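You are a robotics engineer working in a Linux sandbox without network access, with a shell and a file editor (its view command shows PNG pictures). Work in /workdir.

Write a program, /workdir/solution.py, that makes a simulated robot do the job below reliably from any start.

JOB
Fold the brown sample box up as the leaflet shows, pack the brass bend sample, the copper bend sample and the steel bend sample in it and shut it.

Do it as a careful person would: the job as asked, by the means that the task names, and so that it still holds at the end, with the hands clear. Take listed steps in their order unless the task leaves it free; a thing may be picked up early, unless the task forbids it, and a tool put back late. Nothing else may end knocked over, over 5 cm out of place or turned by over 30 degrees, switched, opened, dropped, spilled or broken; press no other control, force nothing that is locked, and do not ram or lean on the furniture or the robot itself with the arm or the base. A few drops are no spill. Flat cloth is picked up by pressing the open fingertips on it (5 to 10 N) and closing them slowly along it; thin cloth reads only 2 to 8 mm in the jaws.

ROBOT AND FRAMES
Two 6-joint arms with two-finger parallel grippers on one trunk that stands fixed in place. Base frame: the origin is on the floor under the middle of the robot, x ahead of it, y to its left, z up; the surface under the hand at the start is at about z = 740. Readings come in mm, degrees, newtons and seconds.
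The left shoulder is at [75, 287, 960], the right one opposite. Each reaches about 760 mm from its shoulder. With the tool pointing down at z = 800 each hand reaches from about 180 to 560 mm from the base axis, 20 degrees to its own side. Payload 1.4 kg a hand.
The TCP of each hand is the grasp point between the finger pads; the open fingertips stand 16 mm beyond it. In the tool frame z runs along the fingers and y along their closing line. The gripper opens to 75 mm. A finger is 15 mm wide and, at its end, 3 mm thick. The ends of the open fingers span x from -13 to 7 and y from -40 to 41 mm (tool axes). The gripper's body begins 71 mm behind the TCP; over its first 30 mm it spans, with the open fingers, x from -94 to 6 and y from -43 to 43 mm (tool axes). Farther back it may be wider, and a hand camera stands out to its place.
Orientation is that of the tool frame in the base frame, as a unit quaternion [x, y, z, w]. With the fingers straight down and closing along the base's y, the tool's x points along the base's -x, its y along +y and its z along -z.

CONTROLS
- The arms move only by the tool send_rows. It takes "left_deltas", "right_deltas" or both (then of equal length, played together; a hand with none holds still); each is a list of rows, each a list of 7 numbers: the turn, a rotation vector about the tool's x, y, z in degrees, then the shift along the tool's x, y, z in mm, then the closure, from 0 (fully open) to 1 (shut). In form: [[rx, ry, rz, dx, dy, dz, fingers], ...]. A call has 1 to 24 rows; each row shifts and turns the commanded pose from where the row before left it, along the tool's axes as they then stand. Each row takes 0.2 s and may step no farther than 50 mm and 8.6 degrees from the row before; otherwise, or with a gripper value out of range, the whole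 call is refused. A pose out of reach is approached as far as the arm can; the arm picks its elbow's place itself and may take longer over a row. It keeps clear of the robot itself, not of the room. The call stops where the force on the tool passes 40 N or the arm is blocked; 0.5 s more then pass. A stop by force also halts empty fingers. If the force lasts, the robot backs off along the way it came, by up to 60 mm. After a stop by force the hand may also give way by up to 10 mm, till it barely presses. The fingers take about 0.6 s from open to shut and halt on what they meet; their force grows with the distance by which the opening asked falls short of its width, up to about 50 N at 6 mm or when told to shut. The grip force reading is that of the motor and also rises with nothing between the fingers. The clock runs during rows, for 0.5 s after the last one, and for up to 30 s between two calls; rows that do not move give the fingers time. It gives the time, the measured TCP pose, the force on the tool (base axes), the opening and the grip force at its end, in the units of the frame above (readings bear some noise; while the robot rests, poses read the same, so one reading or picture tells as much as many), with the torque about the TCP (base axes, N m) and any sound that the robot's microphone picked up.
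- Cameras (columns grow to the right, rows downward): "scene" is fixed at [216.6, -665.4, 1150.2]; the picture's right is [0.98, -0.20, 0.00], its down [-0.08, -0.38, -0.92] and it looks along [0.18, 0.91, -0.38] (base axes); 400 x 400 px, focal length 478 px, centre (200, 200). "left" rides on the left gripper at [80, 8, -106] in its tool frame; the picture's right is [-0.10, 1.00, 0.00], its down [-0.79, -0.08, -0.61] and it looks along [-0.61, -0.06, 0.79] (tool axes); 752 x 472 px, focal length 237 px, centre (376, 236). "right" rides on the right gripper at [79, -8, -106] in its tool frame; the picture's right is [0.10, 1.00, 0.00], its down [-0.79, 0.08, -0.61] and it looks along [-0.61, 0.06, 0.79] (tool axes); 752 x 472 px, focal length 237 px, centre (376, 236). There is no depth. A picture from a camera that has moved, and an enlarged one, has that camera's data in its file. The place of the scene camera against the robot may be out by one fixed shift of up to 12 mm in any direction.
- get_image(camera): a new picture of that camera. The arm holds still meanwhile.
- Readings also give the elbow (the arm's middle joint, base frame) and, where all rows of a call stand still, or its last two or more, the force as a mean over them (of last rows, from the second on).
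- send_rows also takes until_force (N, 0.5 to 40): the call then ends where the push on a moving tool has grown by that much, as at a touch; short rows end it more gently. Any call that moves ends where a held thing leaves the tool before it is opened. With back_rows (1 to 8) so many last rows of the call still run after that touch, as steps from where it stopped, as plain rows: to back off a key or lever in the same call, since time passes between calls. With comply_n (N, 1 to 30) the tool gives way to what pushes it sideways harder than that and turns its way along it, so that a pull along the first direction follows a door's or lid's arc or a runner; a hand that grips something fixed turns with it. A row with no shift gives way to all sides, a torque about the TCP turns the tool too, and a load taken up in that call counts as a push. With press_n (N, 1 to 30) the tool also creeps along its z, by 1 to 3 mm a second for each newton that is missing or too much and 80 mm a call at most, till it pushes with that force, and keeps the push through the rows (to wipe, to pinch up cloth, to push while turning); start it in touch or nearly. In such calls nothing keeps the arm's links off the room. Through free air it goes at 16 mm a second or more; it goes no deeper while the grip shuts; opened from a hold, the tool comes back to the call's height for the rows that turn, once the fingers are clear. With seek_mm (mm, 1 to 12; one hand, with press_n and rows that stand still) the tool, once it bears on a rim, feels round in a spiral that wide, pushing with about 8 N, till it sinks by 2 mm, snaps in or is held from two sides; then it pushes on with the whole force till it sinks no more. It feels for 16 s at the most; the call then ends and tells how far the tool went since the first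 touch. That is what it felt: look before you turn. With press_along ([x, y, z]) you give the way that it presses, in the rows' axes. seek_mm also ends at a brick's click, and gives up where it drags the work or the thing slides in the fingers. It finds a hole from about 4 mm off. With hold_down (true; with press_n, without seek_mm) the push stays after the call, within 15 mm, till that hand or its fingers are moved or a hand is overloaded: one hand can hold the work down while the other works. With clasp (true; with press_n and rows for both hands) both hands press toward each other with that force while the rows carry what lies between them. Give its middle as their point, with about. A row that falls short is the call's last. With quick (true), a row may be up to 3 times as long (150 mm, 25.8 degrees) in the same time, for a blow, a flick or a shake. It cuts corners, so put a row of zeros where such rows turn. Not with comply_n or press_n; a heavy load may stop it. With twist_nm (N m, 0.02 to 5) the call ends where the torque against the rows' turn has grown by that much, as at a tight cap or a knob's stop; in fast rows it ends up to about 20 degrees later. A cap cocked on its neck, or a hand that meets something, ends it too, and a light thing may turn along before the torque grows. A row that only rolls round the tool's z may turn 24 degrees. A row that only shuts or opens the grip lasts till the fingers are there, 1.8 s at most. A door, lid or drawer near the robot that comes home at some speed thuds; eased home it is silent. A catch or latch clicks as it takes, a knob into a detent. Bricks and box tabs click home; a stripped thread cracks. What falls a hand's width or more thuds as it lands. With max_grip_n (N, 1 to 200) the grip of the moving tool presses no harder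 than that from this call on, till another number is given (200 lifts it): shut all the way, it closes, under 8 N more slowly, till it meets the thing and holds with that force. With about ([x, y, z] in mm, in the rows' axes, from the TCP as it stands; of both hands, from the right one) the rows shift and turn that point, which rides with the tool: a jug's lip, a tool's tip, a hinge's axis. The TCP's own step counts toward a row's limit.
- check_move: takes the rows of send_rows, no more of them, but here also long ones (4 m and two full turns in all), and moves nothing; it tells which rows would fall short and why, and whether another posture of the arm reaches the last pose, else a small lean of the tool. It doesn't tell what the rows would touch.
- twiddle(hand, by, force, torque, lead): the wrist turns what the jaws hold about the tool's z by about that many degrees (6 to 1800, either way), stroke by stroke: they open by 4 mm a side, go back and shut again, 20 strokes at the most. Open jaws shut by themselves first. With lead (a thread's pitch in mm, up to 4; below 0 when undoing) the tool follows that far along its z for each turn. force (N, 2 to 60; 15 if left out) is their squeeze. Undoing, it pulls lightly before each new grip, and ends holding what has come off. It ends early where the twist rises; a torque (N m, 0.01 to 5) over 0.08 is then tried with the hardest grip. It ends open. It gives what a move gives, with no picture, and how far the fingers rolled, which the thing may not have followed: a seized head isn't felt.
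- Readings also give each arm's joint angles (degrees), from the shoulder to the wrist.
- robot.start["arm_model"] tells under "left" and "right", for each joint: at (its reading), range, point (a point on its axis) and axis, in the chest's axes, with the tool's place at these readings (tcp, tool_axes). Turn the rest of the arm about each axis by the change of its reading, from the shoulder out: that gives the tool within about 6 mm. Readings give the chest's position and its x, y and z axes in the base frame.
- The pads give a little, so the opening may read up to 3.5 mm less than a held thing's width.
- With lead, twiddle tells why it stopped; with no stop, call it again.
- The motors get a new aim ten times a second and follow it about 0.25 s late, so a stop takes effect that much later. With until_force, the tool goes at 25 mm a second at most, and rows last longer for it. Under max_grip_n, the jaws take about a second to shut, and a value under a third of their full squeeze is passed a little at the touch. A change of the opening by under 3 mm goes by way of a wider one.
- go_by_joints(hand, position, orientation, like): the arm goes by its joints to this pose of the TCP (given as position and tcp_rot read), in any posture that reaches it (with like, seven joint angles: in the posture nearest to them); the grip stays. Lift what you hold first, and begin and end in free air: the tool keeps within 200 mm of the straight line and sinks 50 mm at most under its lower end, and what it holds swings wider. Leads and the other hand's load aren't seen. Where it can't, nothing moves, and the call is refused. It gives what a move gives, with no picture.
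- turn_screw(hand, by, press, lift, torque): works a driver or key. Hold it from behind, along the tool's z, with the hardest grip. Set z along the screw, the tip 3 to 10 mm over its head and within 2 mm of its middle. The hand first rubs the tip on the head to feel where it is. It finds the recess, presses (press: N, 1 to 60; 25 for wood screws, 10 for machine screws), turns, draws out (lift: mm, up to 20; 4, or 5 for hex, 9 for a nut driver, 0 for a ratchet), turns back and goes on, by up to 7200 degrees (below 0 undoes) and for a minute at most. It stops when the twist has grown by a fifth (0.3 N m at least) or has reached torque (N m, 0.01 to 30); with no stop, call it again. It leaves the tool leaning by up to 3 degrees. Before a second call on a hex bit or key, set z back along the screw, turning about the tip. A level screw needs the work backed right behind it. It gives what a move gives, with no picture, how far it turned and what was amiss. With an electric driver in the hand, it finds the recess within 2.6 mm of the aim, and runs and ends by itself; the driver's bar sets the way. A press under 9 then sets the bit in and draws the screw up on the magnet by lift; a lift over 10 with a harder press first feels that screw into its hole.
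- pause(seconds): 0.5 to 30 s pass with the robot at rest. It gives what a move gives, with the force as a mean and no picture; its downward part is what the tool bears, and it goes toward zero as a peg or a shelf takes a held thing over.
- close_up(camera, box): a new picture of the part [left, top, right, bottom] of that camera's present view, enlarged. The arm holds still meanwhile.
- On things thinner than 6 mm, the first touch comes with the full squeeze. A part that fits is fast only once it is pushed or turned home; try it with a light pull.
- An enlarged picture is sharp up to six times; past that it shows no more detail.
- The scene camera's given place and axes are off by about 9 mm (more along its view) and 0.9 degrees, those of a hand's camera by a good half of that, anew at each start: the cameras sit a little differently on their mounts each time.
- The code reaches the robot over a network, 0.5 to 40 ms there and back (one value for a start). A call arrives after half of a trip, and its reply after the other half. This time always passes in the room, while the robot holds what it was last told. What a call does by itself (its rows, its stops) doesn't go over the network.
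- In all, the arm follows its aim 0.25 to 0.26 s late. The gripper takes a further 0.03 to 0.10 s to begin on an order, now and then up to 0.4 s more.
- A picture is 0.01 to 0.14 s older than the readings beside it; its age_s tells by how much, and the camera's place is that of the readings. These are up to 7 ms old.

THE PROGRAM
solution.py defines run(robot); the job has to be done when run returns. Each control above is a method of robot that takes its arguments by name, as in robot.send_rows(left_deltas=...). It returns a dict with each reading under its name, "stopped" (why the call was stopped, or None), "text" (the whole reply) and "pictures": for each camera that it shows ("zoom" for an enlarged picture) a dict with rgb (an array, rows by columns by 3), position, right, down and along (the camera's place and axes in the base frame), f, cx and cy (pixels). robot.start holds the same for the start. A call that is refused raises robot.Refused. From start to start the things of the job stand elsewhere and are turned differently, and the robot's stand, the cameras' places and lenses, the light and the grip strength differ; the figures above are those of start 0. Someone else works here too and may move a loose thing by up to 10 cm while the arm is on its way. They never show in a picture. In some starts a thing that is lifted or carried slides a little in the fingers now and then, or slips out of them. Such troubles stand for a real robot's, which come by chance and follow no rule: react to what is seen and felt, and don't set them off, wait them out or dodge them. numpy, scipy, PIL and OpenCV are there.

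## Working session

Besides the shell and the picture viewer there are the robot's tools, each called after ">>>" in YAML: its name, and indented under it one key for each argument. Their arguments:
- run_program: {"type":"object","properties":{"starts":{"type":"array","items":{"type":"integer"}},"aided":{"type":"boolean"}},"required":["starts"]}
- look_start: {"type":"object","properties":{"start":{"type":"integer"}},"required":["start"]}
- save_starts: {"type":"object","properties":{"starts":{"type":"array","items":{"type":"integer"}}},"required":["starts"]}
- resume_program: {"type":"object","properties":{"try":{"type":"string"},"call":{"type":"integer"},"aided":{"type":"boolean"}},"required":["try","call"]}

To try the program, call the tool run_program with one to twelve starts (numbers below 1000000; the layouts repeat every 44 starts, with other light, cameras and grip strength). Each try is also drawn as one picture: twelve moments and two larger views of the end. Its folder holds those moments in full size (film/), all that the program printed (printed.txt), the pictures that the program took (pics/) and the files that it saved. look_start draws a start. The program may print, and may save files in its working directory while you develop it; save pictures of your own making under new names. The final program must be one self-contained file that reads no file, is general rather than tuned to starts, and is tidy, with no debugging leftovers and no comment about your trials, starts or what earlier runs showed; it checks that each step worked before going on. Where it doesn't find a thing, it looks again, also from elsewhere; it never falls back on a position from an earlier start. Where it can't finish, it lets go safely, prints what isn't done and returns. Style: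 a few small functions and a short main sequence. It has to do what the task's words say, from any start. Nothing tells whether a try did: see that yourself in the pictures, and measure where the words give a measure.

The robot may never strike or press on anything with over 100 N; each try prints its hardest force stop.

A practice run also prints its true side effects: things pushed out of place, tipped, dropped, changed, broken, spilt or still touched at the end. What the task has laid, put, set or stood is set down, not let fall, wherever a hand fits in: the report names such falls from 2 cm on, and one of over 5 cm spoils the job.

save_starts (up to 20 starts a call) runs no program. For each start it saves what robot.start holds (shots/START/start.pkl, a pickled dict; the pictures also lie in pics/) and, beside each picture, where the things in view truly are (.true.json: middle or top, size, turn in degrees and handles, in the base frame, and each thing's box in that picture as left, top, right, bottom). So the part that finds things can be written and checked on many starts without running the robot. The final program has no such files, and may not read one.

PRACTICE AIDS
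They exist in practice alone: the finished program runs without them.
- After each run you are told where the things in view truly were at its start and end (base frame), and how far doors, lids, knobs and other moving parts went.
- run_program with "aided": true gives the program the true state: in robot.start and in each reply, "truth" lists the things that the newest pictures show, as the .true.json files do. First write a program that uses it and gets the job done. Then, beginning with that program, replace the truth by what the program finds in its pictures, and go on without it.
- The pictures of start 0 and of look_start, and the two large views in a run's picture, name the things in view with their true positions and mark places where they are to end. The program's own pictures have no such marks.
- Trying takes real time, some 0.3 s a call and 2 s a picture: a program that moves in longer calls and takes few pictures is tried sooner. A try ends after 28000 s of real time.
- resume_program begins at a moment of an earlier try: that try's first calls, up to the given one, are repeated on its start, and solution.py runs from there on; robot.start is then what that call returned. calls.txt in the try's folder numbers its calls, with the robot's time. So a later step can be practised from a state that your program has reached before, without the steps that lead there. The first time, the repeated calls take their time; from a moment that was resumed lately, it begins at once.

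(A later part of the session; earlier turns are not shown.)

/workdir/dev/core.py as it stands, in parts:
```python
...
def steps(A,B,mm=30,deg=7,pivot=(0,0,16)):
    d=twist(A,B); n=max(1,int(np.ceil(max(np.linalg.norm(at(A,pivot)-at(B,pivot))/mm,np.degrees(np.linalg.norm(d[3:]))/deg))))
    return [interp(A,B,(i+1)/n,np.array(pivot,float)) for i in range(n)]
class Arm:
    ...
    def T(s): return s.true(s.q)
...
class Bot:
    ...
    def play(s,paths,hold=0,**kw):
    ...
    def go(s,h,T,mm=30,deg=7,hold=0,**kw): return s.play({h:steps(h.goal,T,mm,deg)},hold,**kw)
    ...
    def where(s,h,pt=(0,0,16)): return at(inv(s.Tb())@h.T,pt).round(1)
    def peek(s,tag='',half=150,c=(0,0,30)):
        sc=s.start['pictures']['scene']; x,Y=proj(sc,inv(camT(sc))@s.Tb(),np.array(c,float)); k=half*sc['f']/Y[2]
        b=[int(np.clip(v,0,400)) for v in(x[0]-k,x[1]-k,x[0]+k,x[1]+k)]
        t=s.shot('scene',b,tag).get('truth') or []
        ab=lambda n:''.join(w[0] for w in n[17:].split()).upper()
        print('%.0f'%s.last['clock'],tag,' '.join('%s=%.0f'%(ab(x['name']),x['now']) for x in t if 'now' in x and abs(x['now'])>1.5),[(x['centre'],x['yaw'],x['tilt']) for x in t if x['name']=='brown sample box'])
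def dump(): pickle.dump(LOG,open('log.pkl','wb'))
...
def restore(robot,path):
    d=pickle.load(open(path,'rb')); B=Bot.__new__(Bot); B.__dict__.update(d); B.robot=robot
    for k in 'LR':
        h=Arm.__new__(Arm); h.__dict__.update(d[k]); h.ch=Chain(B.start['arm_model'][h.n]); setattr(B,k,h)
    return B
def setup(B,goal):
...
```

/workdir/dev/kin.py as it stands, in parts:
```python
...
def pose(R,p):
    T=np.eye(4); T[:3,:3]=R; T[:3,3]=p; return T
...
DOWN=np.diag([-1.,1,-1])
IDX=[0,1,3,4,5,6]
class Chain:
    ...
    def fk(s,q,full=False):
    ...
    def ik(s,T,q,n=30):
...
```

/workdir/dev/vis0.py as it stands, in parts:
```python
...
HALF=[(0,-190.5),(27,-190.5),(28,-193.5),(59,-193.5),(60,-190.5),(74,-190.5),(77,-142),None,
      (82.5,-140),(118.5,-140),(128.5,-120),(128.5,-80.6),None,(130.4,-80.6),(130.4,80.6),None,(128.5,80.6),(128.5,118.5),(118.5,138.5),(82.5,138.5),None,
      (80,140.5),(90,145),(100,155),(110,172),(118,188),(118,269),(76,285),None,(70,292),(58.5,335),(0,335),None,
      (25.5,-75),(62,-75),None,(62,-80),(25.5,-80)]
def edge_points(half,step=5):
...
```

```bash
cd /workdir; ls; ls dev; cat dev/mk; cat dev/kin.py dev/core.py
```

```text
dev
pics
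runs
shots
solution.py
start0
calprep.py
core.py
e1.py
e2.py
e3.py
kin.py
lib0.py
mk
mock.py
mont.py
vis0.py
vis1.py
cd /workdir; cat dev/kin.py dev/vis0.py dev/vis1.py dev/core.py dev/$1.py > solution.py; [ -n "$2" ] && python3 dev/mock.py $2 | cut -c1-150 | head -${3:-15}
import numpy as np, math
from scipy.spatial.transform import Rotation as Rot
def rotv(v):
    v=np.asarray(v,float); a=math.sqrt(v@v)
    if a<1e-12: return np.eye(3)
    x,y,z=v/a; K=np.array([[0,-z,y],[z,0,-x],[-y,x,0]])
    return np.eye(3)+math.sin(a)*K+(1-math.cos(a))*K@K
def logr(R): return Rot.from_matrix(R).as_rotvec()
def pose(R,p):
    T=np.eye(4); T[:3,:3]=R; T[:3,3]=p; return T
def inv(T): return pose(T[:3,:3].T,-T[:3,:3].T@T[:3,3])
def rx(d): return rotv([math.radians(d),0,0])
def ry(d): return rotv([0,math.radians(d),0])
def rz(d): return rotv([0,0,math.radians(d)])
DOWN=np.diag([-1.,1,-1])
IDX=[0,1,3,4,5,6]
class Chain:
    def __init__(s,m,chest=(0,0,960)):
        s.q0=np.radians(np.array(m['at'])[IDX]); s.lim=np.radians(np.array(m['range'])[IDX])
        s.p=np.array(m['point'])[IDX]+chest; a=np.array(m['axis'])[IDX]; s.a=a/np.linalg.norm(a,axis=1)[:,None]
        U,_,V=np.linalg.svd(np.array(m['tool_axes']).T)
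        s.T0=pose(U@V,np.array(m['tcp'])+chest)
    def fk(s,q,full=False):
        R=np.eye(3); t=np.zeros(3); P=[];A=[];L=[]
        for j in range(6):
            P.append(R@s.p[j]+t); A.append(R@s.a[j])
            Rj=rotv(s.a[j]*(q[j]-s.q0[j])); t=t+R@(s.p[j]-Rj@s.p[j]); R=R@Rj
        T=pose(R,t)@s.T0
        if not full: return T
        P=np.array(P);A=np.array(A)
        return T,np.vstack([np.cross(A,T[:3,3]-P).T,A.T]),P,A
    def ik(s,T,q,n=30):
        q=q.copy(); W=np.array([1,1,1,200,200,200.])
        for _ in range(n):
            F,J,_,_=s.fk(q,True)
            e=np.r_[T[:3,3]-F[:3,3],logr(T[:3,:3]@F[:3,:3].T)]*W
            if e@e<0.01: break
            J=J*W[:,None]; d=np.linalg.solve(J.T@J+25*np.eye(6),J.T@e)
            q=np.clip(q+d*min(1,0.4/np.abs(d).max()),s.lim[:,0],s.lim[:,1])
        return q,math.sqrt(e@e)
import pickle
LOG=[]
TABLE=740.
LAG=np.radians([.22,1.05,.85,.7,.85,.73])
ERR_MEAN=np.r_[np.zeros(6),-.4,-.1,-2,-2.5,np.zeros(11)]
ERR_SD=np.r_[1,1.5,1.5,2.5,2,3, .5,.5,.7,1, 10,5,6, .5,1, 5,5,5,.6,.6,.6]
NE=len(ERR_SD)
TIPS=np.array([[6,-39.4,16],[6,39.4,16]])
def at(T,p): return T[:3,:3]@np.asarray(p,float)+T[:3,3]
def twist(A,B): return np.r_[A[:3,3]-B[:3,3],logr(A[:3,:3]@B[:3,:3].T)]
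def interp(A,B,t,pivot=(0,0,0)):
    R=A[:3,:3]@rotv(t*logr(A[:3,:3].T@B[:3,:3])); return pose(R,(1-t)*at(A,pivot)+t*at(B,pivot)-R@pivot)
def steps(A,B,mm=30,deg=7,pivot=(0,0,16)):
    d=twist(A,B); n=max(1,int(np.ceil(max(np.linalg.norm(at(A,pivot)-at(B,pivot))/mm,np.degrees(np.linalg.norm(d[3:]))/deg))))
    return [interp(A,B,(i+1)/n,np.array(pivot,float)) for i in range(n)]
class Arm:
    def __init__(s,start,name):
        s.n=name; s.ch=Chain(start['arm_model'][name]); s.err=ERR_MEAN.copy(); s.take(start)
        s.mount=inv(s.read)@camT(start['pictures'][name])
        s.cmd=s.read.copy(); s.qd=s.q.copy(); s.lead=np.zeros(6); s.bias=np.zeros(6); s.grip=0.; s.goal=s.T
    def take(s,r):
        n=s.n; s.read=pose(Rot.from_quat(r[n+'_tcp_rot']).as_matrix(),r[n+'_position'])
        s.q=s.ch.ik(s.read,np.radians(np.array(r[n+'_joint angles'])[IDX]))[0]
        s.F=np.array(r.get(n+'_mean force',r[n+'_ft_force'])); s.gap=r[n+'_finger_gap']
    def true(s,q,e=None):
        e=s.err if e is None else e
        F,_,P,A=s.ch.fk(q,True); g=np.cross(A,at(F,[-44,0,-100])-P)[:,2]/300
        T=s.ch.fk(q+np.radians(e[:6]+np.r_[0,e[6:10],0]*g)); b=s.ch.p[0]; R=rotv(np.radians([e[13],e[14],0]))
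        return pose(R,b+e[10:13]-R@b)@T
    def eye(s,e=None):
        e=s.err if e is None else e
        return s.mount@pose(rotv(np.radians(e[18:21])),e[15:18])
    @property
    def T(s): return s.true(s.q)
    def solve(s,T,q):
        for _ in range(2): q,e=s.ch.ik(T@inv(s.true(q))@s.ch.fk(q),q)
        return q,e
class Bot:
    def __init__(s,robot):
        s.robot=robot; s.calls=0; s.start=robot.start; s.last=robot.start; s.L=Arm(robot.start,'left'); s.R=Arm(robot.start,'right')
        s.box=np.zeros(3); s.cov=np.diag(np.r_[ERR_SD,ERR_SD,15,15,4]**2); s.pics={'left':[],'right':[]}
    def Tb(s,b=None):
        b=s.box if b is None else b
        return pose(rz(b[2]),[b[0],b[1],TABLE])
    def loosen(s,mm,deg): s.cov[-3:,-3:]+=np.diag([mm,mm,deg])**2
    def update(s,h,resid,noise):
        """resid(err, box) -> measurement minus model"""
        idx=np.r_[np.arange(NE)+(0 if h is s.L else NE),2*NE+np.arange(3)]
        x0=np.r_[s.L.err,s.R.err,s.box]; x=x0.copy()
        for _ in range(2):
            y=x[idx]; r=resid(y[:NE],y[NE:]); H=np.zeros((len(r),len(x)))
            for k,i in enumerate(idx):
                y2=y.copy(); y2[k]+=.01; H[:,i]=(r-resid(y2[:NE],y2[NE:]))/.01
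            Hq=H[:,idx[:6]]; S=H@s.cov@H.T+noise+Hq@Hq.T*.12**2; K=s.cov@H.T@np.linalg.inv(S); inn=r+H@(x-x0); x=x0+K@inn
        s.cov-=K@S@K.T; s.L.err,s.R.err,s.box=x[:NE],x[NE:2*NE],x[2*NE:]
        return math.sqrt(inn@np.linalg.solve(S,inn))
    def look(s,h,P,N,rngs=(30,20,12,8,5,3,3)):
        p=s.shot(h.n)['pictures'][h.n]; s.pics[h.n].append(p); q=h.q
        model=lambda e,b:inv(h.true(q,e)@h.eye(e))@s.Tb(b)
        M0=model(h.err,s.box); M,z,n,ok,r=fit(p,M0,P,N,rngs); good=ok&(abs(r)<1.2)
        x,Y=proj(p,M,P[good]); n=n[good]
        J=np.stack([n[:,0],n[:,1],-(n*Y[:,:2]).sum(1)/Y[:,2]],1)*p['f']/Y[:,2:]; J=np.hstack([J,np.cross(Y,J)])
        noise=np.linalg.inv(J.T@J/1.0**2+np.diag([1e-3]*3+[1]*3))
        def resid(e,b): D=M@inv(model(e,b)); return np.r_[D[:3,3],logr(D[:3,:3])]
        d=(inv(M)@inv(h.eye()))[:3,3]-(inv(s.Tb())@h.T)[:3,3]
        z=s.update(h,resid,noise); print('look',h.n,good.sum(),ok.sum(),'tcp innov',d.round(1),'z %.1f'%z,'box',s.box.round(1))
    def tips(s,h):
        p=s.pics[h.n][-1]; t=find_tips(s.pics[h.n],proj(p,inv(h.mount),TIPS)[0])
        z=s.update(h,lambda e,b:(t-proj(p,inv(h.eye(e)),TIPS)[0]).ravel(),np.eye(4)*.4**2); print('tips',h.n,'z %.1f'%z,h.err[15:].round(1))
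    def send(s,plans,**kw):
        n=max(len(p) for p in plans.values())
        for i in range(0,n,24):
            args={}
            for h,p in plans.items():
                rows=[]
                for k in range(i,min(n,i+24)):
                    qc,g=p[min(k,len(p)-1)]; T=h.ch.fk(qc); D=inv(h.cmd)@T; rv=np.degrees(logr(D[:3,:3])); t=D[:3,3]
                    c=min(1,8.5/(np.linalg.norm(rv)+1e-9),49/(np.linalg.norm(t)+1e-9)); rv=rv*c; t=t*c
                    rows.append([*rv.tolist(),*t.tolist(),float(g)]); h.cmd=h.cmd@pose(rotv(np.radians(rv)),t)
                args[h.n+'_deltas']=rows
            r=s.robot.send_rows(**args,**kw); s.calls+=1; s.L.take(r); s.R.take(r); s.last=r
            LOG.append(dict(kind='move',r={k:v for k,v in r.items() if k not in('pictures','text')},cmdL=s.L.cmd.copy(),cmdR=s.R.cmd.copy(),TL=s.L.T,TR=s.R.T,box=s.box.copy()))
            odd=[(k,v) for k,v in r.items() if not k.startswith(('left_','right_','chest','clock','text','truth','pictures')) and 'allow' not in k and 'so far' not in k and v]
            if odd: print('!!',r['clock'],odd)
            if r['stopped']: return r
        return r
    def play(s,paths,hold=0,**kw):
        plans={}
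        for h,path in paths.items():
            plan=[]
            for T in path:
                if isinstance(T,tuple): T,h.grip=T
                q,e=h.solve(T,h.qd)
                if e>1: print('IK fail',h.n,round(e),np.degrees(q).round(),(inv(s.Tb())@T)[:3,3].round())
                h.lead=np.clip(h.lead+(q-h.qd)/np.radians(.25),-1,1); h.qd=q; h.goal=T
                plan.append((q+h.lead*LAG*.9+h.bias,h.grip))
            plans[h]=plan+plan[-1:]*hold
        return s.send(plans,**kw)
    def go(s,h,T,mm=30,deg=7,hold=0,**kw): return s.play({h:steps(h.goal,T,mm,deg)},hold,**kw)
    def settle(s,h,tol=1.,n=3):
        for _ in range(n):
            if np.linalg.norm(at(h.T,[0,0,16])-at(h.goal,[0,0,16]))<tol: break
            h.qd=h.solve(h.goal,h.qd)[0]; e=h.qd-h.q; big=abs(e)>np.radians(.08); same=big&(e*h.lead>0)
            h.bias=np.clip(h.bias+np.where(same,e*.8,0),-.02,.02); h.lead=np.where(big&~same,np.sign(e),h.lead)
            s.send({h:[(h.qd+h.lead*LAG*.9+h.bias,h.grip)]*2})
    def shot(s,cam,box=None,tag=''):
        r=s.robot.get_image(camera=cam) if box is None else s.robot.close_up(camera=cam,box=box)
        s.calls+=1
        LOG.append(dict(kind='pic',cam=cam,tag=tag,pic=r['pictures'][cam if box is None else 'zoom'],truth=r.get('truth'),r={k:v for k,v in s.last.items() if k not in('pictures','text')},TL=s.L.T,TR=s.R.T,box=s.box.copy(),eye={h.n:h.eye() for h in(s.L,s.R)}))
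        return r
    # ---- dev helpers
    def P(s,tip,yaw=0,roll=0,pitch=0,pt=(0,0,16)):
        """tool pose with tool point pt at box point tip; yaw about the vertical, then roll/pitch about the yawed tool axes"""
        R=rz(yaw)@DOWN@rx(roll)@ry(pitch); return s.Tb()@pose(R,np.array(tip,float)-R@np.array(pt,float))
    def where(s,h,pt=(0,0,16)): return at(inv(s.Tb())@h.T,pt).round(1)
    def peek(s,tag='',half=150,c=(0,0,30)):
        sc=s.start['pictures']['scene']; x,Y=proj(sc,inv(camT(sc))@s.Tb(),np.array(c,float)); k=half*sc['f']/Y[2]
        b=[int(np.clip(v,0,400)) for v in(x[0]-k,x[1]-k,x[0]+k,x[1]+k)]
        t=s.shot('scene',b,tag).get('truth') or []
        ab=lambda n:''.join(w[0] for w in n[17:].split()).upper()
        print('%.0f'%s.last['clock'],tag,' '.join('%s=%.0f'%(ab(x['name']),x['now']) for x in t if 'now' in x and abs(x['now'])>1.5),[(x['centre'],x['yaw'],x['tilt']) for x in t if x['name']=='brown sample box'])
def dump(): pickle.dump(LOG,open('log.pkl','wb'))
def ckpt(B,name):
    d={k:v for k,v in B.__dict__.items() if k not in('robot','L','R')}
    d['L']={k:v for k,v in B.L.__dict__.items() if k!='ch'}; d['R']={k:v for k,v in B.R.__dict__.items() if k!='ch'}
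    pickle.dump(d,open(name+'.ck','wb')); print('CKPT',name,'call',B.calls)
def restore(robot,path):
    d=pickle.load(open(path,'rb')); B=Bot.__new__(Bot); B.__dict__.update(d); B.robot=robot
    for k in 'LR':
        h=Arm.__new__(Arm); h.__dict__.update(d[k]); h.ch=Chain(B.start['arm_model'][h.n]); setattr(B,k,h)
    return B
def setup(B,goal):
    L,R=B.L,B.R; P,N,_=edge_points(HALF)
    b=[t for t in B.start['truth'] if t['name']=='brown sample box'][0]; B.box=np.array([*b['centre'][:2],b['yaw']])
    B.play({R:steps(R.goal,pose(DOWN,[300,-300,950]))})
    for tip,yaw,roll,pitch in(((-20,-20,130),0,0,10),((-30,-40,60),-80,15,0),((-20,-30,60),-80,-20,-10),((0,0,60),-30,0,15)):
        B.go(L,B.P(tip,yaw,roll,pitch),hold=2); B.look(L,P,N)
    B.tips(L)
    B.go(L,B.P((0,0,15),-30),hold=1); B.settle(L); B.go(L,B.P((0,0,-1),-30),mm=4,hold=2); print('press',B.where(L),L.F)
    B.box=np.array(goal,float); B.go(L,B.P((0,0,-1),-30),mm=10,deg=2,hold=2); print('dragged',B.where(L),L.F)
    B.go(L,B.P((0,0,30),-30),mm=10); B.loosen(15,5); B.go(L,B.P((-10,0,110),-20),hold=2); B.look(L,P,N); B.peek('dragged')
    B.play({L:steps(L.goal,pose(DOWN,[300,300,950]))})
    for tip,yaw,roll,pitch in(((-10,-40,120),20,0,0),((-20,-50,60),80,-15,0),((0,-30,60),80,20,-10),((-10,-40,60),40,0,-5)):
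        B.go(R,B.P(tip,yaw,roll,pitch),hold=2); B.look(R,P,N)
    B.tips(R)
```

```bash
cd /workdir; cat dev/vis0.py dev/vis1.py dev/e3.py dev/mont.py dev/mock.py
```

```text
import cv2
from scipy.ndimage import map_coordinates
HALF=[(0,-190.5),(27,-190.5),(28,-193.5),(59,-193.5),(60,-190.5),(74,-190.5),(77,-142),None,
      (82.5,-140),(118.5,-140),(128.5,-120),(128.5,-80.6),None,(130.4,-80.6),(130.4,80.6),None,(128.5,80.6),(128.5,118.5),(118.5,138.5),(82.5,138.5),None,
      (80,140.5),(90,145),(100,155),(110,172),(118,188),(118,269),(76,285),None,(70,292),(58.5,335),(0,335),None,
      (25.5,-75),(62,-75),None,(62,-80),(25.5,-80)]
def edge_points(half,step=5):
    P=[];N=[];S=[]
    for i,(a,b) in enumerate(zip(half,half[1:])):
        if a is None or b is None: continue
        a=np.array(a,float);b=np.array(b,float);d=b-a;l=np.linalg.norm(d)
        if l<6: continue
        n=max(1,int((l-4)/step))
        for t in (np.arange(n)+.5)/n:
            p=a+d/l*(2+t*(l-4)); nn=np.array([d[1],-d[0]])/l
            for sg in(1,-1): P.append([sg*p[0],p[1],3]);N.append([sg*nn[0],nn[1],0]);S.append((i,t))
    return np.array(P),np.array(N),np.array(S)
def camT(p):
    U,_,V=np.linalg.svd(np.array([p['right'],p['down'],p['along']]).T); return pose(U@V,p['position'])
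def proj(p,M,X):
    Y=X@M[:3,:3].T+M[:3,3]; z=np.maximum(Y[...,2],1e-3)
    return np.stack([p['cx']-.5+p['f']*Y[...,0]/z,p['cy']-.5+p['f']*Y[...,1]/z],-1),Y
def tanness(rgb):
    f=cv2.GaussianBlur(rgb.astype(np.float32),(0,0),0.7); r,g,b=f[...,0],f[...,1],f[...,2]
    return f
def measure(p,f,M,P,N,rng):
    x,Y=proj(p,M,P); x2,_=proj(p,M,P+np.cross([0,0,1],N)); x3,_=proj(p,M,P+N)
    t=x2-x; n=np.stack([t[:,1],-t[:,0]],1); n/=np.linalg.norm(n,axis=1)[:,None]+1e-9; n*=np.sign(((x3-x)*n).sum(1))[:,None]
    s=np.arange(-rng-4,rng+4.1,0.5); Q=x[:,None]+n[:,None]*s[None,:,None]
    c=np.stack([map_coordinates(f[...,k],[Q[...,1],Q[...,0]],order=1,mode='nearest') for k in range(3)],-1)
    a,b=c[:,:-12],c[:,12:]   # 3 px inside / outside
    R=c[...,0]; g=(R[:,4:-8]-R[:,8:-4])/(a[...,0]+10)
    tan=(a[...,0]>1.06*a[...,1])&(a[...,0]<1.6*a[...,1])&(a[...,1]>1.12*a[...,2])&(a[...,0]>70)
    b2=c[:,9:-3]
    out=(b[...,1]>1.08*b[...,0])&(b[...,1]>55)|((b2[...,1]>1.05*b2[...,0])&(b2[...,1]>55))
    sc=np.where(tan&out,g,0); k=sc.argmax(1).clip(1,sc.shape[1]-2); i=np.arange(len(P))
    den=g[i,k-1]-2*g[i,k]+g[i,k+1]; sub=np.where(den<-1e-6,0.5*(g[i,k-1]-g[i,k+1])/np.minimum(den,-1e-6),0).clip(-1,1)
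    d=s[6:-6][k]+0.5*sub; H,W=f.shape[:2]
    ok=(sc[i,k]>0.08)&(Y[:,2]>20)&(x[:,0]>3)&(x[:,0]<W-4)&(x[:,1]>3)&(x[:,1]<H-4)
    return x+n*d[:,None],n,ok
def fit(p,M,P,N,rngs=(40,30,20,12,8,5,3,3),prior=None):
    f=tanness(p['rgb'])
    for rng in rngs:
        z,n,ok=measure(p,f,M,P,N,rng)
        for it in range(4):
            x,Y=proj(p,M,P); r=((z-x)*n).sum(1); zz=np.maximum(Y[:,2],1)
            g=p['f']*np.stack([n[:,0]/zz,n[:,1]/zz,-(n[:,0]*Y[:,0]+n[:,1]*Y[:,1])/zz**2],1)
            J=np.hstack([g,np.cross(Y,g)]); w=ok/(1+(r/(0.3+rng/6))**2)
            d=np.linalg.solve(J.T@(J*w[:,None])+np.diag([.01]*3+[300]*3)*rng/10,J.T@(w*r))
            M=pose(rotv(d[3:]),d[:3])@M
    return M,z,n,ok,r
def find_tips(pics,guess):
    """pixel of both open fingertips; the brightest of several pictures leaves only the fingers dark"""
    lum=np.max([p['rgb'][...,:2].max(2) for p in pics],0).astype(np.float32); out=[]
    for gx,gy in guess:
        x0,y0=int(gx)-30,int(gy)-25; c=cv2.GaussianBlur(lum[y0:y0+60,x0:x0+60],(0,0),0.5)
        c=cv2.resize(c,None,fx=5,fy=5,interpolation=cv2.INTER_CUBIC)
        dark=np.percentile(c[-40:],15); lev=(dark+np.percentile(c[:100],30))/2
        for _ in range(2):
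            n,lab=cv2.connectedComponents((c<lev).astype(np.uint8)); k=np.bincount(lab[-1],minlength=2)[1:].argmax()+1
            ys,xs=np.nonzero(lab==k); top=ys.min(); x=xs[ys<top+8].mean()
            lev=(np.median(c[top+25:top+35,int(x)-3:int(x)+4])+np.median(c[max(0,top-25):max(1,top-12),int(x)-10:int(x)+11]))/2
        out.append([x0+(x+.5)/5-.5,y0+top/5-.5])
    return np.array(out)
def run(robot):
    np.set_printoptions(precision=1,suppress=True,linewidth=200)
    B=Bot(robot); L,R=B.L,B.R; P,N,_=edge_points(HALF)
    try:
        setup(B,(370,40,0)); ckpt(B,'setup')
        h=R; h.grip=1; H=lambda z:B.P((30,-60,z),80,0,-25,(6,0,16))
        B.go(h,H(15),hold=1); B.settle(h); print('above',B.where(h,(6,0,16)),h.F)
        for z in(3,-1,-4):
            B.go(h,H(z),hold=2); print(z,B.where(h,(6,0,16)),h.F)
        sp=lambda u,z,roll:B.P((u,30,z),-90,roll,0,(0,-37.5,16))
        B.go(L,sp(-140,80,-20)); B.go(L,sp(-140,12,-20),hold=1); B.settle(L); w=lambda:B.where(L,(0,-37.5,16)); print('above',w(),L.F)
        for z in(3,0): B.go(L,sp(-140,z,-20),hold=2); print(z,w(),L.F)
        for u in(-128,-118): B.go(L,sp(u,0,-20),mm=3,hold=2); print(u,w(),L.F)
        B.peek('pushed'); ckpt(B,'pushed')
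        for a in(10,20,30,45,60,75,90):
            r=39; B.go(L,sp(-79-r*np.cos(np.radians(a)),1+min(34,r*np.sin(np.radians(a))),-20),mm=3,hold=1); print(a,w(),L.F); B.peek('a%d'%a)
        B.shot('left')
        B.go(L,sp(-140,34,-20),mm=10); B.peek('released'); robot.pause(seconds=5); B.peek('later')
    finally: dump()
import sys,pickle,cv2,numpy as np
def mont(imgs,cols=4,w=500,out='/tmp/m.png',labels=None):
    h=int(w*472/752); rows=(len(imgs)+cols-1)//cols
    W=np.zeros((rows*h,cols*w,3),np.uint8)
    for i,im in enumerate(imgs):
        im=np.asarray(im); k=min(w/im.shape[1],h/im.shape[0]); t=cv2.resize(im,None,fx=k,fy=k,interpolation=cv2.INTER_AREA)[:h,:w].copy()
        cv2.putText(t,str(i if labels is None else labels[i]),(4,16),0,0.55,(255,255,0),1,cv2.LINE_AA)
        W[i//cols*h:i//cols*h+t.shape[0],i%cols*w:i%cols*w+t.shape[1]]=t
    cv2.imwrite(out,W[...,::-1])
if __name__=='__main__':
    L=pickle.load(open(sys.argv[1]+'/log.pkl','rb')); P=[e for e in L if e['kind']=='pic']
    mont([e['pic']['rgb'] for e in P],cols=5,w=400)
import sys,pickle,json,numpy as np,os
os.chdir('/tmp')
G={'MOCK':True}; exec(open('/workdir/solution.py').read(),G); globals().update({k:v for k,v in G.items() if not k.startswith('__')})
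s=sys.argv[1]; st=pickle.load(open(f'/workdir/shots/{s}/start.pkl','rb'))
st['truth']=list({t['name']:t for c in('scene','left','right') for t in json.load(open(f'/workdir/shots/{s}/pics/000_{c}.true.json'))['things']}.values())
class M:
    Refused=Exception
    def __init__(s): s.start=st; s.r={k:v for k,v in st.items() if k in('stopped','clock') or k.startswith(('left_','right_'))}; s.ch={h:Chain(st['arm_model'][h]) for h in('left','right')}; s.T={h:pose(Rot.from_quat(st[h+'_tcp_rot']).as_matrix(),st[h+'_position']) for h in s.ch}
    def send_rows(s,**k):
        for h in s.ch:
            for row in k.get(h+'_deltas',[]):
                s.T[h]=s.T[h]@pose(rotv(np.radians(row[:3])),row[3:6]); a=np.array(s.r[h+'_joint angles'],float)
                q,e=s.ch[h].ik(s.T[h],np.radians(a[IDX])); a[IDX]=np.degrees(q); s.r[h+'_joint angles']=a
                s.r[h+'_position']=s.T[h][:3,3]; s.r[h+'_tcp_rot']=Rot.from_matrix(s.T[h][:3,:3]).as_quat()
        s.r['clock']+=.5+.2*max(len(v) for n,v in k.items() if 'deltas' in n); return dict(s.r)
    def pause(s,seconds): return dict(s.r)
for n in('look','tips','peek','shot','settle'): setattr(Bot,n,lambda *a,**k:None)
G['dump']=lambda:None; G['ckpt']=lambda *a:None
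G['print']=lambda *a,**k:print(m.r['clock'].__round__(1),*a) if a and str(a[0]).startswith(('IK','#')) else None
m=M(); run(m); print('time',m.r['clock'])
```

View /workdir/start0/pics/000_scene.png

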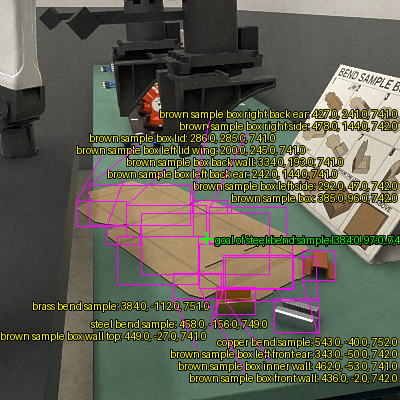

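```bash
cd /workdir; cat > /tmp/a.py <<'E'
import pickle,numpy as np
exec(open('dev/kin.py').read())
np.set_printoptions(precision=2,suppress=True,linewidth=200)
st=pickle.load(open('shots/13/start.pkl','rb'))
for run in ('008_start13','007_start13'):
  L=[e for e in pickle.load(open(f'runs/{run}/log.pkl','rb')) if e['kind']=='move']
  for n,c in(('left','cmdL'),('right','cmdR')):
    ch=Chain(st['arm_model'][n]); D=[];Tq=[];G=[]
    for e in L:
        r=e['r']; T=pose(Rot.from_quat(r[n+'_tcp_rot']).as_matrix(),r[n+'_position'])
        q=ch.ik(T,np.radians(np.array(r[n+'_joint angles'])[IDX]))[0]; qc=ch.ik(e[c],q)[0]
        _,J,P,A=ch.fk(q,True); F=np.array(r.get(n+'_mean force',r[n+'_ft_force'])); M=np.array(r[n+'_wrist_torque'])
        D.append(qc-q); Tq.append(J.T@np.r_[F/1000,M])
    D=np.array(D);Tq=np.array(Tq)
    print(run,n,len(D))
    for j in range(6):
        ok=abs(D[:,j])<0.1
        A=np.c_[D[ok,j],np.ones(ok.sum())]; k=np.linalg.lstsq(A,Tq[ok,j],rcond=None)[0]; print('  J',j+1,'kp',k,'res',np.std(A@k-Tq[ok,j]).round(3),'range',np.degrees([D[ok,j].min(),D[ok,j].max()]))
E
python3 /tmp/a.py; ls runs
```

```text
008_start13 left 40
  J 1 kp [-14.98  -0.01] res 0.119 range [-0.54  0.49]
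  J 2 kp [-7.09  0.08] res 0.443 range [-1.51  1.4 ]
  J 3 kp [-57.67  -0.29] res 0.458 range [-1.44  1.  ]
  J 4 kp [13.65 -0.15] res 0.528 range [-1.47  1.25]
  J 5 kp [ 1.13 -0.01] res 0.114 range [-0.87  0.98]
  J 6 kp [-2.54  0.01] res 0.07 range [-2.    0.88]
008_start13 right 40
  J 1 kp [-3.05  0.11] res 0.171 range [-0.34  0.2 ]
  J 2 kp [-15.76  -0.02] res 0.37 range [-1.72  1.5 ]
  J 3 kp [-33.38   0.17] res 0.437 range [-1.01  1.11]
  J 4 kp [24.4  0.4] res 0.376 range [-1.43  0.67]
  J 5 kp [-10.47  -0.02] res 0.069 range [-0.92  0.72]
  J 6 kp [-2.16  0.02] res 0.055 range [-1.18  0.72]
007_start13 left 42
  J 1 kp [-0.22  0.05] res 0.186 range [-0.35  1.59]
  J 2 kp [-15.1   -0.25] res 0.513 range [-2.46  1.58]
  J 3 kp [-44.1    0.43] res 0.313 range [-1.15  1.52]
  J 4 kp [5.38 0.09] res 0.365 range [-1.62  1.68]
  J 5 kp [1.13 0.  ] res 0.117 range [-1.64  0.9 ]
  J 6 kp [-1.72  0.02] res 0.067 range [-1.33  1.85]
007_start13 right 42
  J 1 kp [-3.21  0.07] res 0.383 range [-0.32  3.21]
  J 2 kp [-48.82   0.29] res 0.141 range [-0.32  0.78]
  J 3 kp [25.04 -0.27] res 0.076 range [-3.74  2.65]
  J 4 kp [8.21 0.48] res 0.284 range [-2.6   5.61]
  J 5 kp [ 1.29 -0.09] res 0.089 range [-1.48  5.54]
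  J 6 kp [0.94 0.03] res 0.088 range [-4.28  0.45]
002_start0
003_start11
004_start13
005_start13
006_start1
006_start13
007_start13
008_start13
```

```bash
cd /workdir; cat > dev/e4.py <<'E'
def run(robot):
    np.set_printoptions(precision=1,suppress=True,linewidth=200)
    B=restore(robot,'/workdir/runs/008_start13/setup.ck'); L,R=B.L,B.R; P,N,_=edge_points(HALF)
    try:
        B.play({R:steps(R.goal,pose(DOWN,[300,-300,950]))})
        h=L; H=lambda z,u=0,v=0:B.P((u,v,z),-30)
        B.go(h,H(80)); B.go(h,H(15),hold=2)
        def rep(t): print(t,B.where(h),'F',h.F,'dq',np.degrees(h.ch.ik(h.cmd,h.q)[0]-h.q))
        for z in(3,-3,-9,-15,-21,-27):
            B.go(h,H(z),hold=3); rep(z)
            if h.F[2]>25: break
        for u,v in((-10,0),(-20,0),(-40,0),(-40,-10),(-40,-20),(-40,-50)):
            B.go(h,H(z,u,v),mm=5,hold=3); rep((u,v))
        B.peek('dragged')
        for z2 in(z+6,z+12,z+18,z+24,z+30,z+36):
            B.go(h,H(z2,u,v),hold=3); rep(z2)
    finally: dump()
E
sh dev/mk e4; cat runs/008_start13/calls.txt | sed -n 25,32p
```

```text
25 35.4 s send_rows
26 35.4 s get_image
27 37.9 s send_rows
28 37.9 s get_image
29 40.1 s send_rows
30 41.1 s send_rows
31 42.0 s send_rows
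32 43.0 s send_rows
```

>>> resume_program:
  try: "008_start13"
  call: 28
  aided: true

```text
start 13: the program ran to its end; ended at 73 s after 22 calls; force stops 0; side effects: none; picture: runs/009_start13/film.png
truly, at the start (base frame, mm): brown sample box middle [410.0, 108.0, 742.0], turned -9.0 degrees; brass bend sample middle [328.0, -221.0, 749.0], turned 119.0 degrees; brown sample box inside top [411.0, 110.0, 743.0], turned -9.0 degrees; copper bend sample middle [410.0, -242.0, 749.0], turned 131.0 degrees; steel bend sample middle [470.0, -155.0, 749.0], turned -16.0 degrees; brown sample box left front ear middle [289.0, 16.0, 742.0], turned to 0.0 degrees (shut 90.0, open 0.0); brown sample box left side middle [307.0, 125.0, 742.0], turned to -0.0 degrees (shut 90.0, open 0.0); brown sample box front wall middle [393.0, 0.0, 742.0], turned to 0.0 degrees (shut 90.0, open 0.0); brown sample box wall top middle [388.0, -29.0, 742.0], turned to 0.0 degrees (shut 90.0, open 0.0); brown sample box inner wall middle [383.0, -57.0, 742.0], turned to 0.0 degrees (shut 90.0, open 0.0); brown sample box left back ear middle [325.0, 233.0, 742.0], turned to -0.0 degrees (shut 90.0, open 0.0); brown sample box back wall middle [428.0, 216.0, 742.0], turned to -0.1 degrees (shut 90.0, open 0.0); brown sample box right front ear middle [496.0, -17.0, 742.0], turned to 0.0 degrees (shut 90.0, open 0.0); brown sample box right side middle [514.0, 91.0, 742.0], turned to -0.0 degrees (shut 90.0, open 0.0); brown sample box left lid wing middle [353.0, 338.0, 741.0], turned to 0.0 degrees (shut 90.0, open 0.0); brown sample box right back ear middle [531.0, 199.0, 742.0], turned to -0.0 degrees (shut 90.0, open 0.0)
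truly, at the end (base frame, mm): brown sample box middle [384.0, 73.0, 742.0], turned -10.0 degrees; brass bend sample middle [328.0, -221.0, 749.0], turned 119.0 degrees; brown sample box inside top [385.0, 75.0, 743.0], turned -10.0 degrees; copper bend sample middle [410.0, -242.0, 749.0], turned 131.0 degrees; steel bend sample middle [470.0, -155.0, 749.0], turned -16.0 degrees; brown sample box left side middle [281.0, 92.0, 742.0], turned to 0.2 degrees (shut 90.0, open 0.0); brown sample box front wall middle [365.0, -35.0, 742.0], turned to 0.0 degrees (shut 90.0, open 0.0); brown sample box right side middle [488.0, 55.0, 742.0], turned to 0.3 degrees (shut 90.0, open 0.0); brown sample box back wall middle [404.0, 181.0, 742.0], turned to -0.0 degrees (shut 90.0, open 0.0); brown sample box wall top middle [360.0, -63.0, 742.0], turned to -0.0 degrees (shut 90.0, open 0.0); brown sample box left front ear middle [262.0, -17.0, 742.0], turned to 0.0 degrees (shut 90.0, open 0.0); brown sample box left back ear middle [301.0, 199.0, 742.0], turned to 0.2 degrees (shut 90.0, open 0.0); brown sample box inner wall middle [355.0, -91.0, 742.0], turned to -0.0 degrees (shut 90.0, open 0.0); brown sample box right front ear middle [468.0, -53.0, 742.0], turned to 0.0 degrees (shut 90.0, open 0.0); brown sample box right back ear middle [507.0, 162.0, 742.0], turned to 0.2 degrees (shut 90.0, open 0.0); brown sample box lid middle [422.0, 284.0, 741.0], turned to 0.0 degrees (shut 90.0, open 0.0)
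truly, parts that move: brown sample box left front ear turns from 90 (shut) to 0 (open) degrees: 0 at the start, 0 to 0 on the way, 0 at the end; brown sample box left side turns from 90 (shut) to 0 (open) degrees: -0 at the start, -0 to 0.2 on the way, 0.2 at the end; brown sample box front wall turns from 90 (shut) to 0 (open) degrees: 0 at the start, 0 to 0 on the way, 0 at the end; brown sample box wall top turns from 90 (shut) to 0 (open) degrees: 0 at the start, 0 to 0 on the way, -0 at the end; brown sample box inner wall turns from 90 (shut) to 0 (open) degrees: 0 at the start, 0 to 0 on the way, -0 at the end; brown sample box left back ear turns from 90 (shut) to 0 (open) degrees: -0 at the start, -0 to 0.2 on the way, 0.2 at the end; brown sample box back wall turns from 90 (shut) to 0 (open) degrees: -0.1 at the start, -0.1 to 0 on the way, -0 at the end; brown sample box right front ear turns from 90 (shut) to 0 (open) degrees: 0 at the start, 0 to 0 on the way, 0 at the end
3 [ 3.1 -2.8  8.2] F [ 0.5 -0.2  1.3] dq [-0.   1.5  0.3 -0.2 -0.4 -0.7]
-3 [ 1.9 -1.7  2.1] F [-0.9  0.4  2.3] dq [ 0.   1.2  0.7 -0.9 -0.5 -0.8]
-9 [ 1.9 -1.9  1.4] F [-0.6 -0.1  5.1] dq [-0.   1.8  0.9 -1.7 -0.5 -0.7]
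-15 [ 1.9 -1.9  1. ] F [-1.3  0.1  7.6] dq [-0.   2.5  1.  -2.6 -0.5 -0.7]
-21 [ 1.9 -1.7  0.3] F [-1.3 -0.2  9.5] dq [ 0.   3.2  1.1 -3.3 -0.5 -0.6]
-27 [ 2.1 -1.2 -0.3] F [-1.7 -0.1 12.2] dq [-0.   3.9  1.2 -4.2 -0.7 -0.6]
(-10, 0) [ 1.4 -3.2  0.9] F [ 3.5 -0.3 10.8] dq [ 0.2  2.2  1.7 -3.  -0.8  0.7]
(-20, 0) [ 1.  -3.5  1.2] F [ 4.3  0.4 11.1] dq [ 0.7  2.4  1.8 -1.3 -0.8  1.2]
(-40, 0) [-0.8 -4.1  2. ] F [ 5.8  1.6 11.2] dq [ 1.5  2.5  2.5  1.3 -1.2  1.2]
(-40, -10) [ -4.9 -10.    1.6] F [ 1.8  5.  12.4] dq [ 1.5  4.1  1.4  1.  -2.2  1.5]
(-40, -20) [ -8.3 -16.6   1.6] F [ 1.6  5.  13.4] dq [ 1.7  4.1  1.   0.4 -2.6  1.7]
(-40, -50) [-19.2 -42.1   1.6] F [ 0.8  6.1 12.2] dq [ 1.5  4.2  0.3 -1.3 -3.   1.9]
65 dragged  [([387.0, 77.0, 741.0], -10.0, 0)]
-21 [-25.4 -55.9   2. ] F [1.4 2.5 5.8] dq [ 0.3  1.5  0.4 -0.5 -1.1  1. ]
-15 [-25.6 -56.2   2.3] F [ 1.5 -0.2  2.1] dq [ 0.3  0.8  0.2  0.5 -1.   1. ]
-9 [-26.  -55.8   2.6] F [ 1.4 -0.4  0.8] dq [ 0.2  0.   0.   1.2 -1.   0.9]
-3 [-32.  -53.5   4.2] F [ 1.6 -0.8 -0.6] dq [ 0.2 -0.6 -0.2  0.7 -0.8  0.7]
3 [-34.8 -51.9   5.6] F [ 1.9 -1.2 -1.4] dq [ 0.2 -1.2 -0.4  0.8 -0.8  0.6]
9 [-37.4 -50.9  10.9] F [ 1.5 -0.7 -1.5] dq [ 0.2 -1.2 -0.7  0.7 -0.7  0.5]
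```

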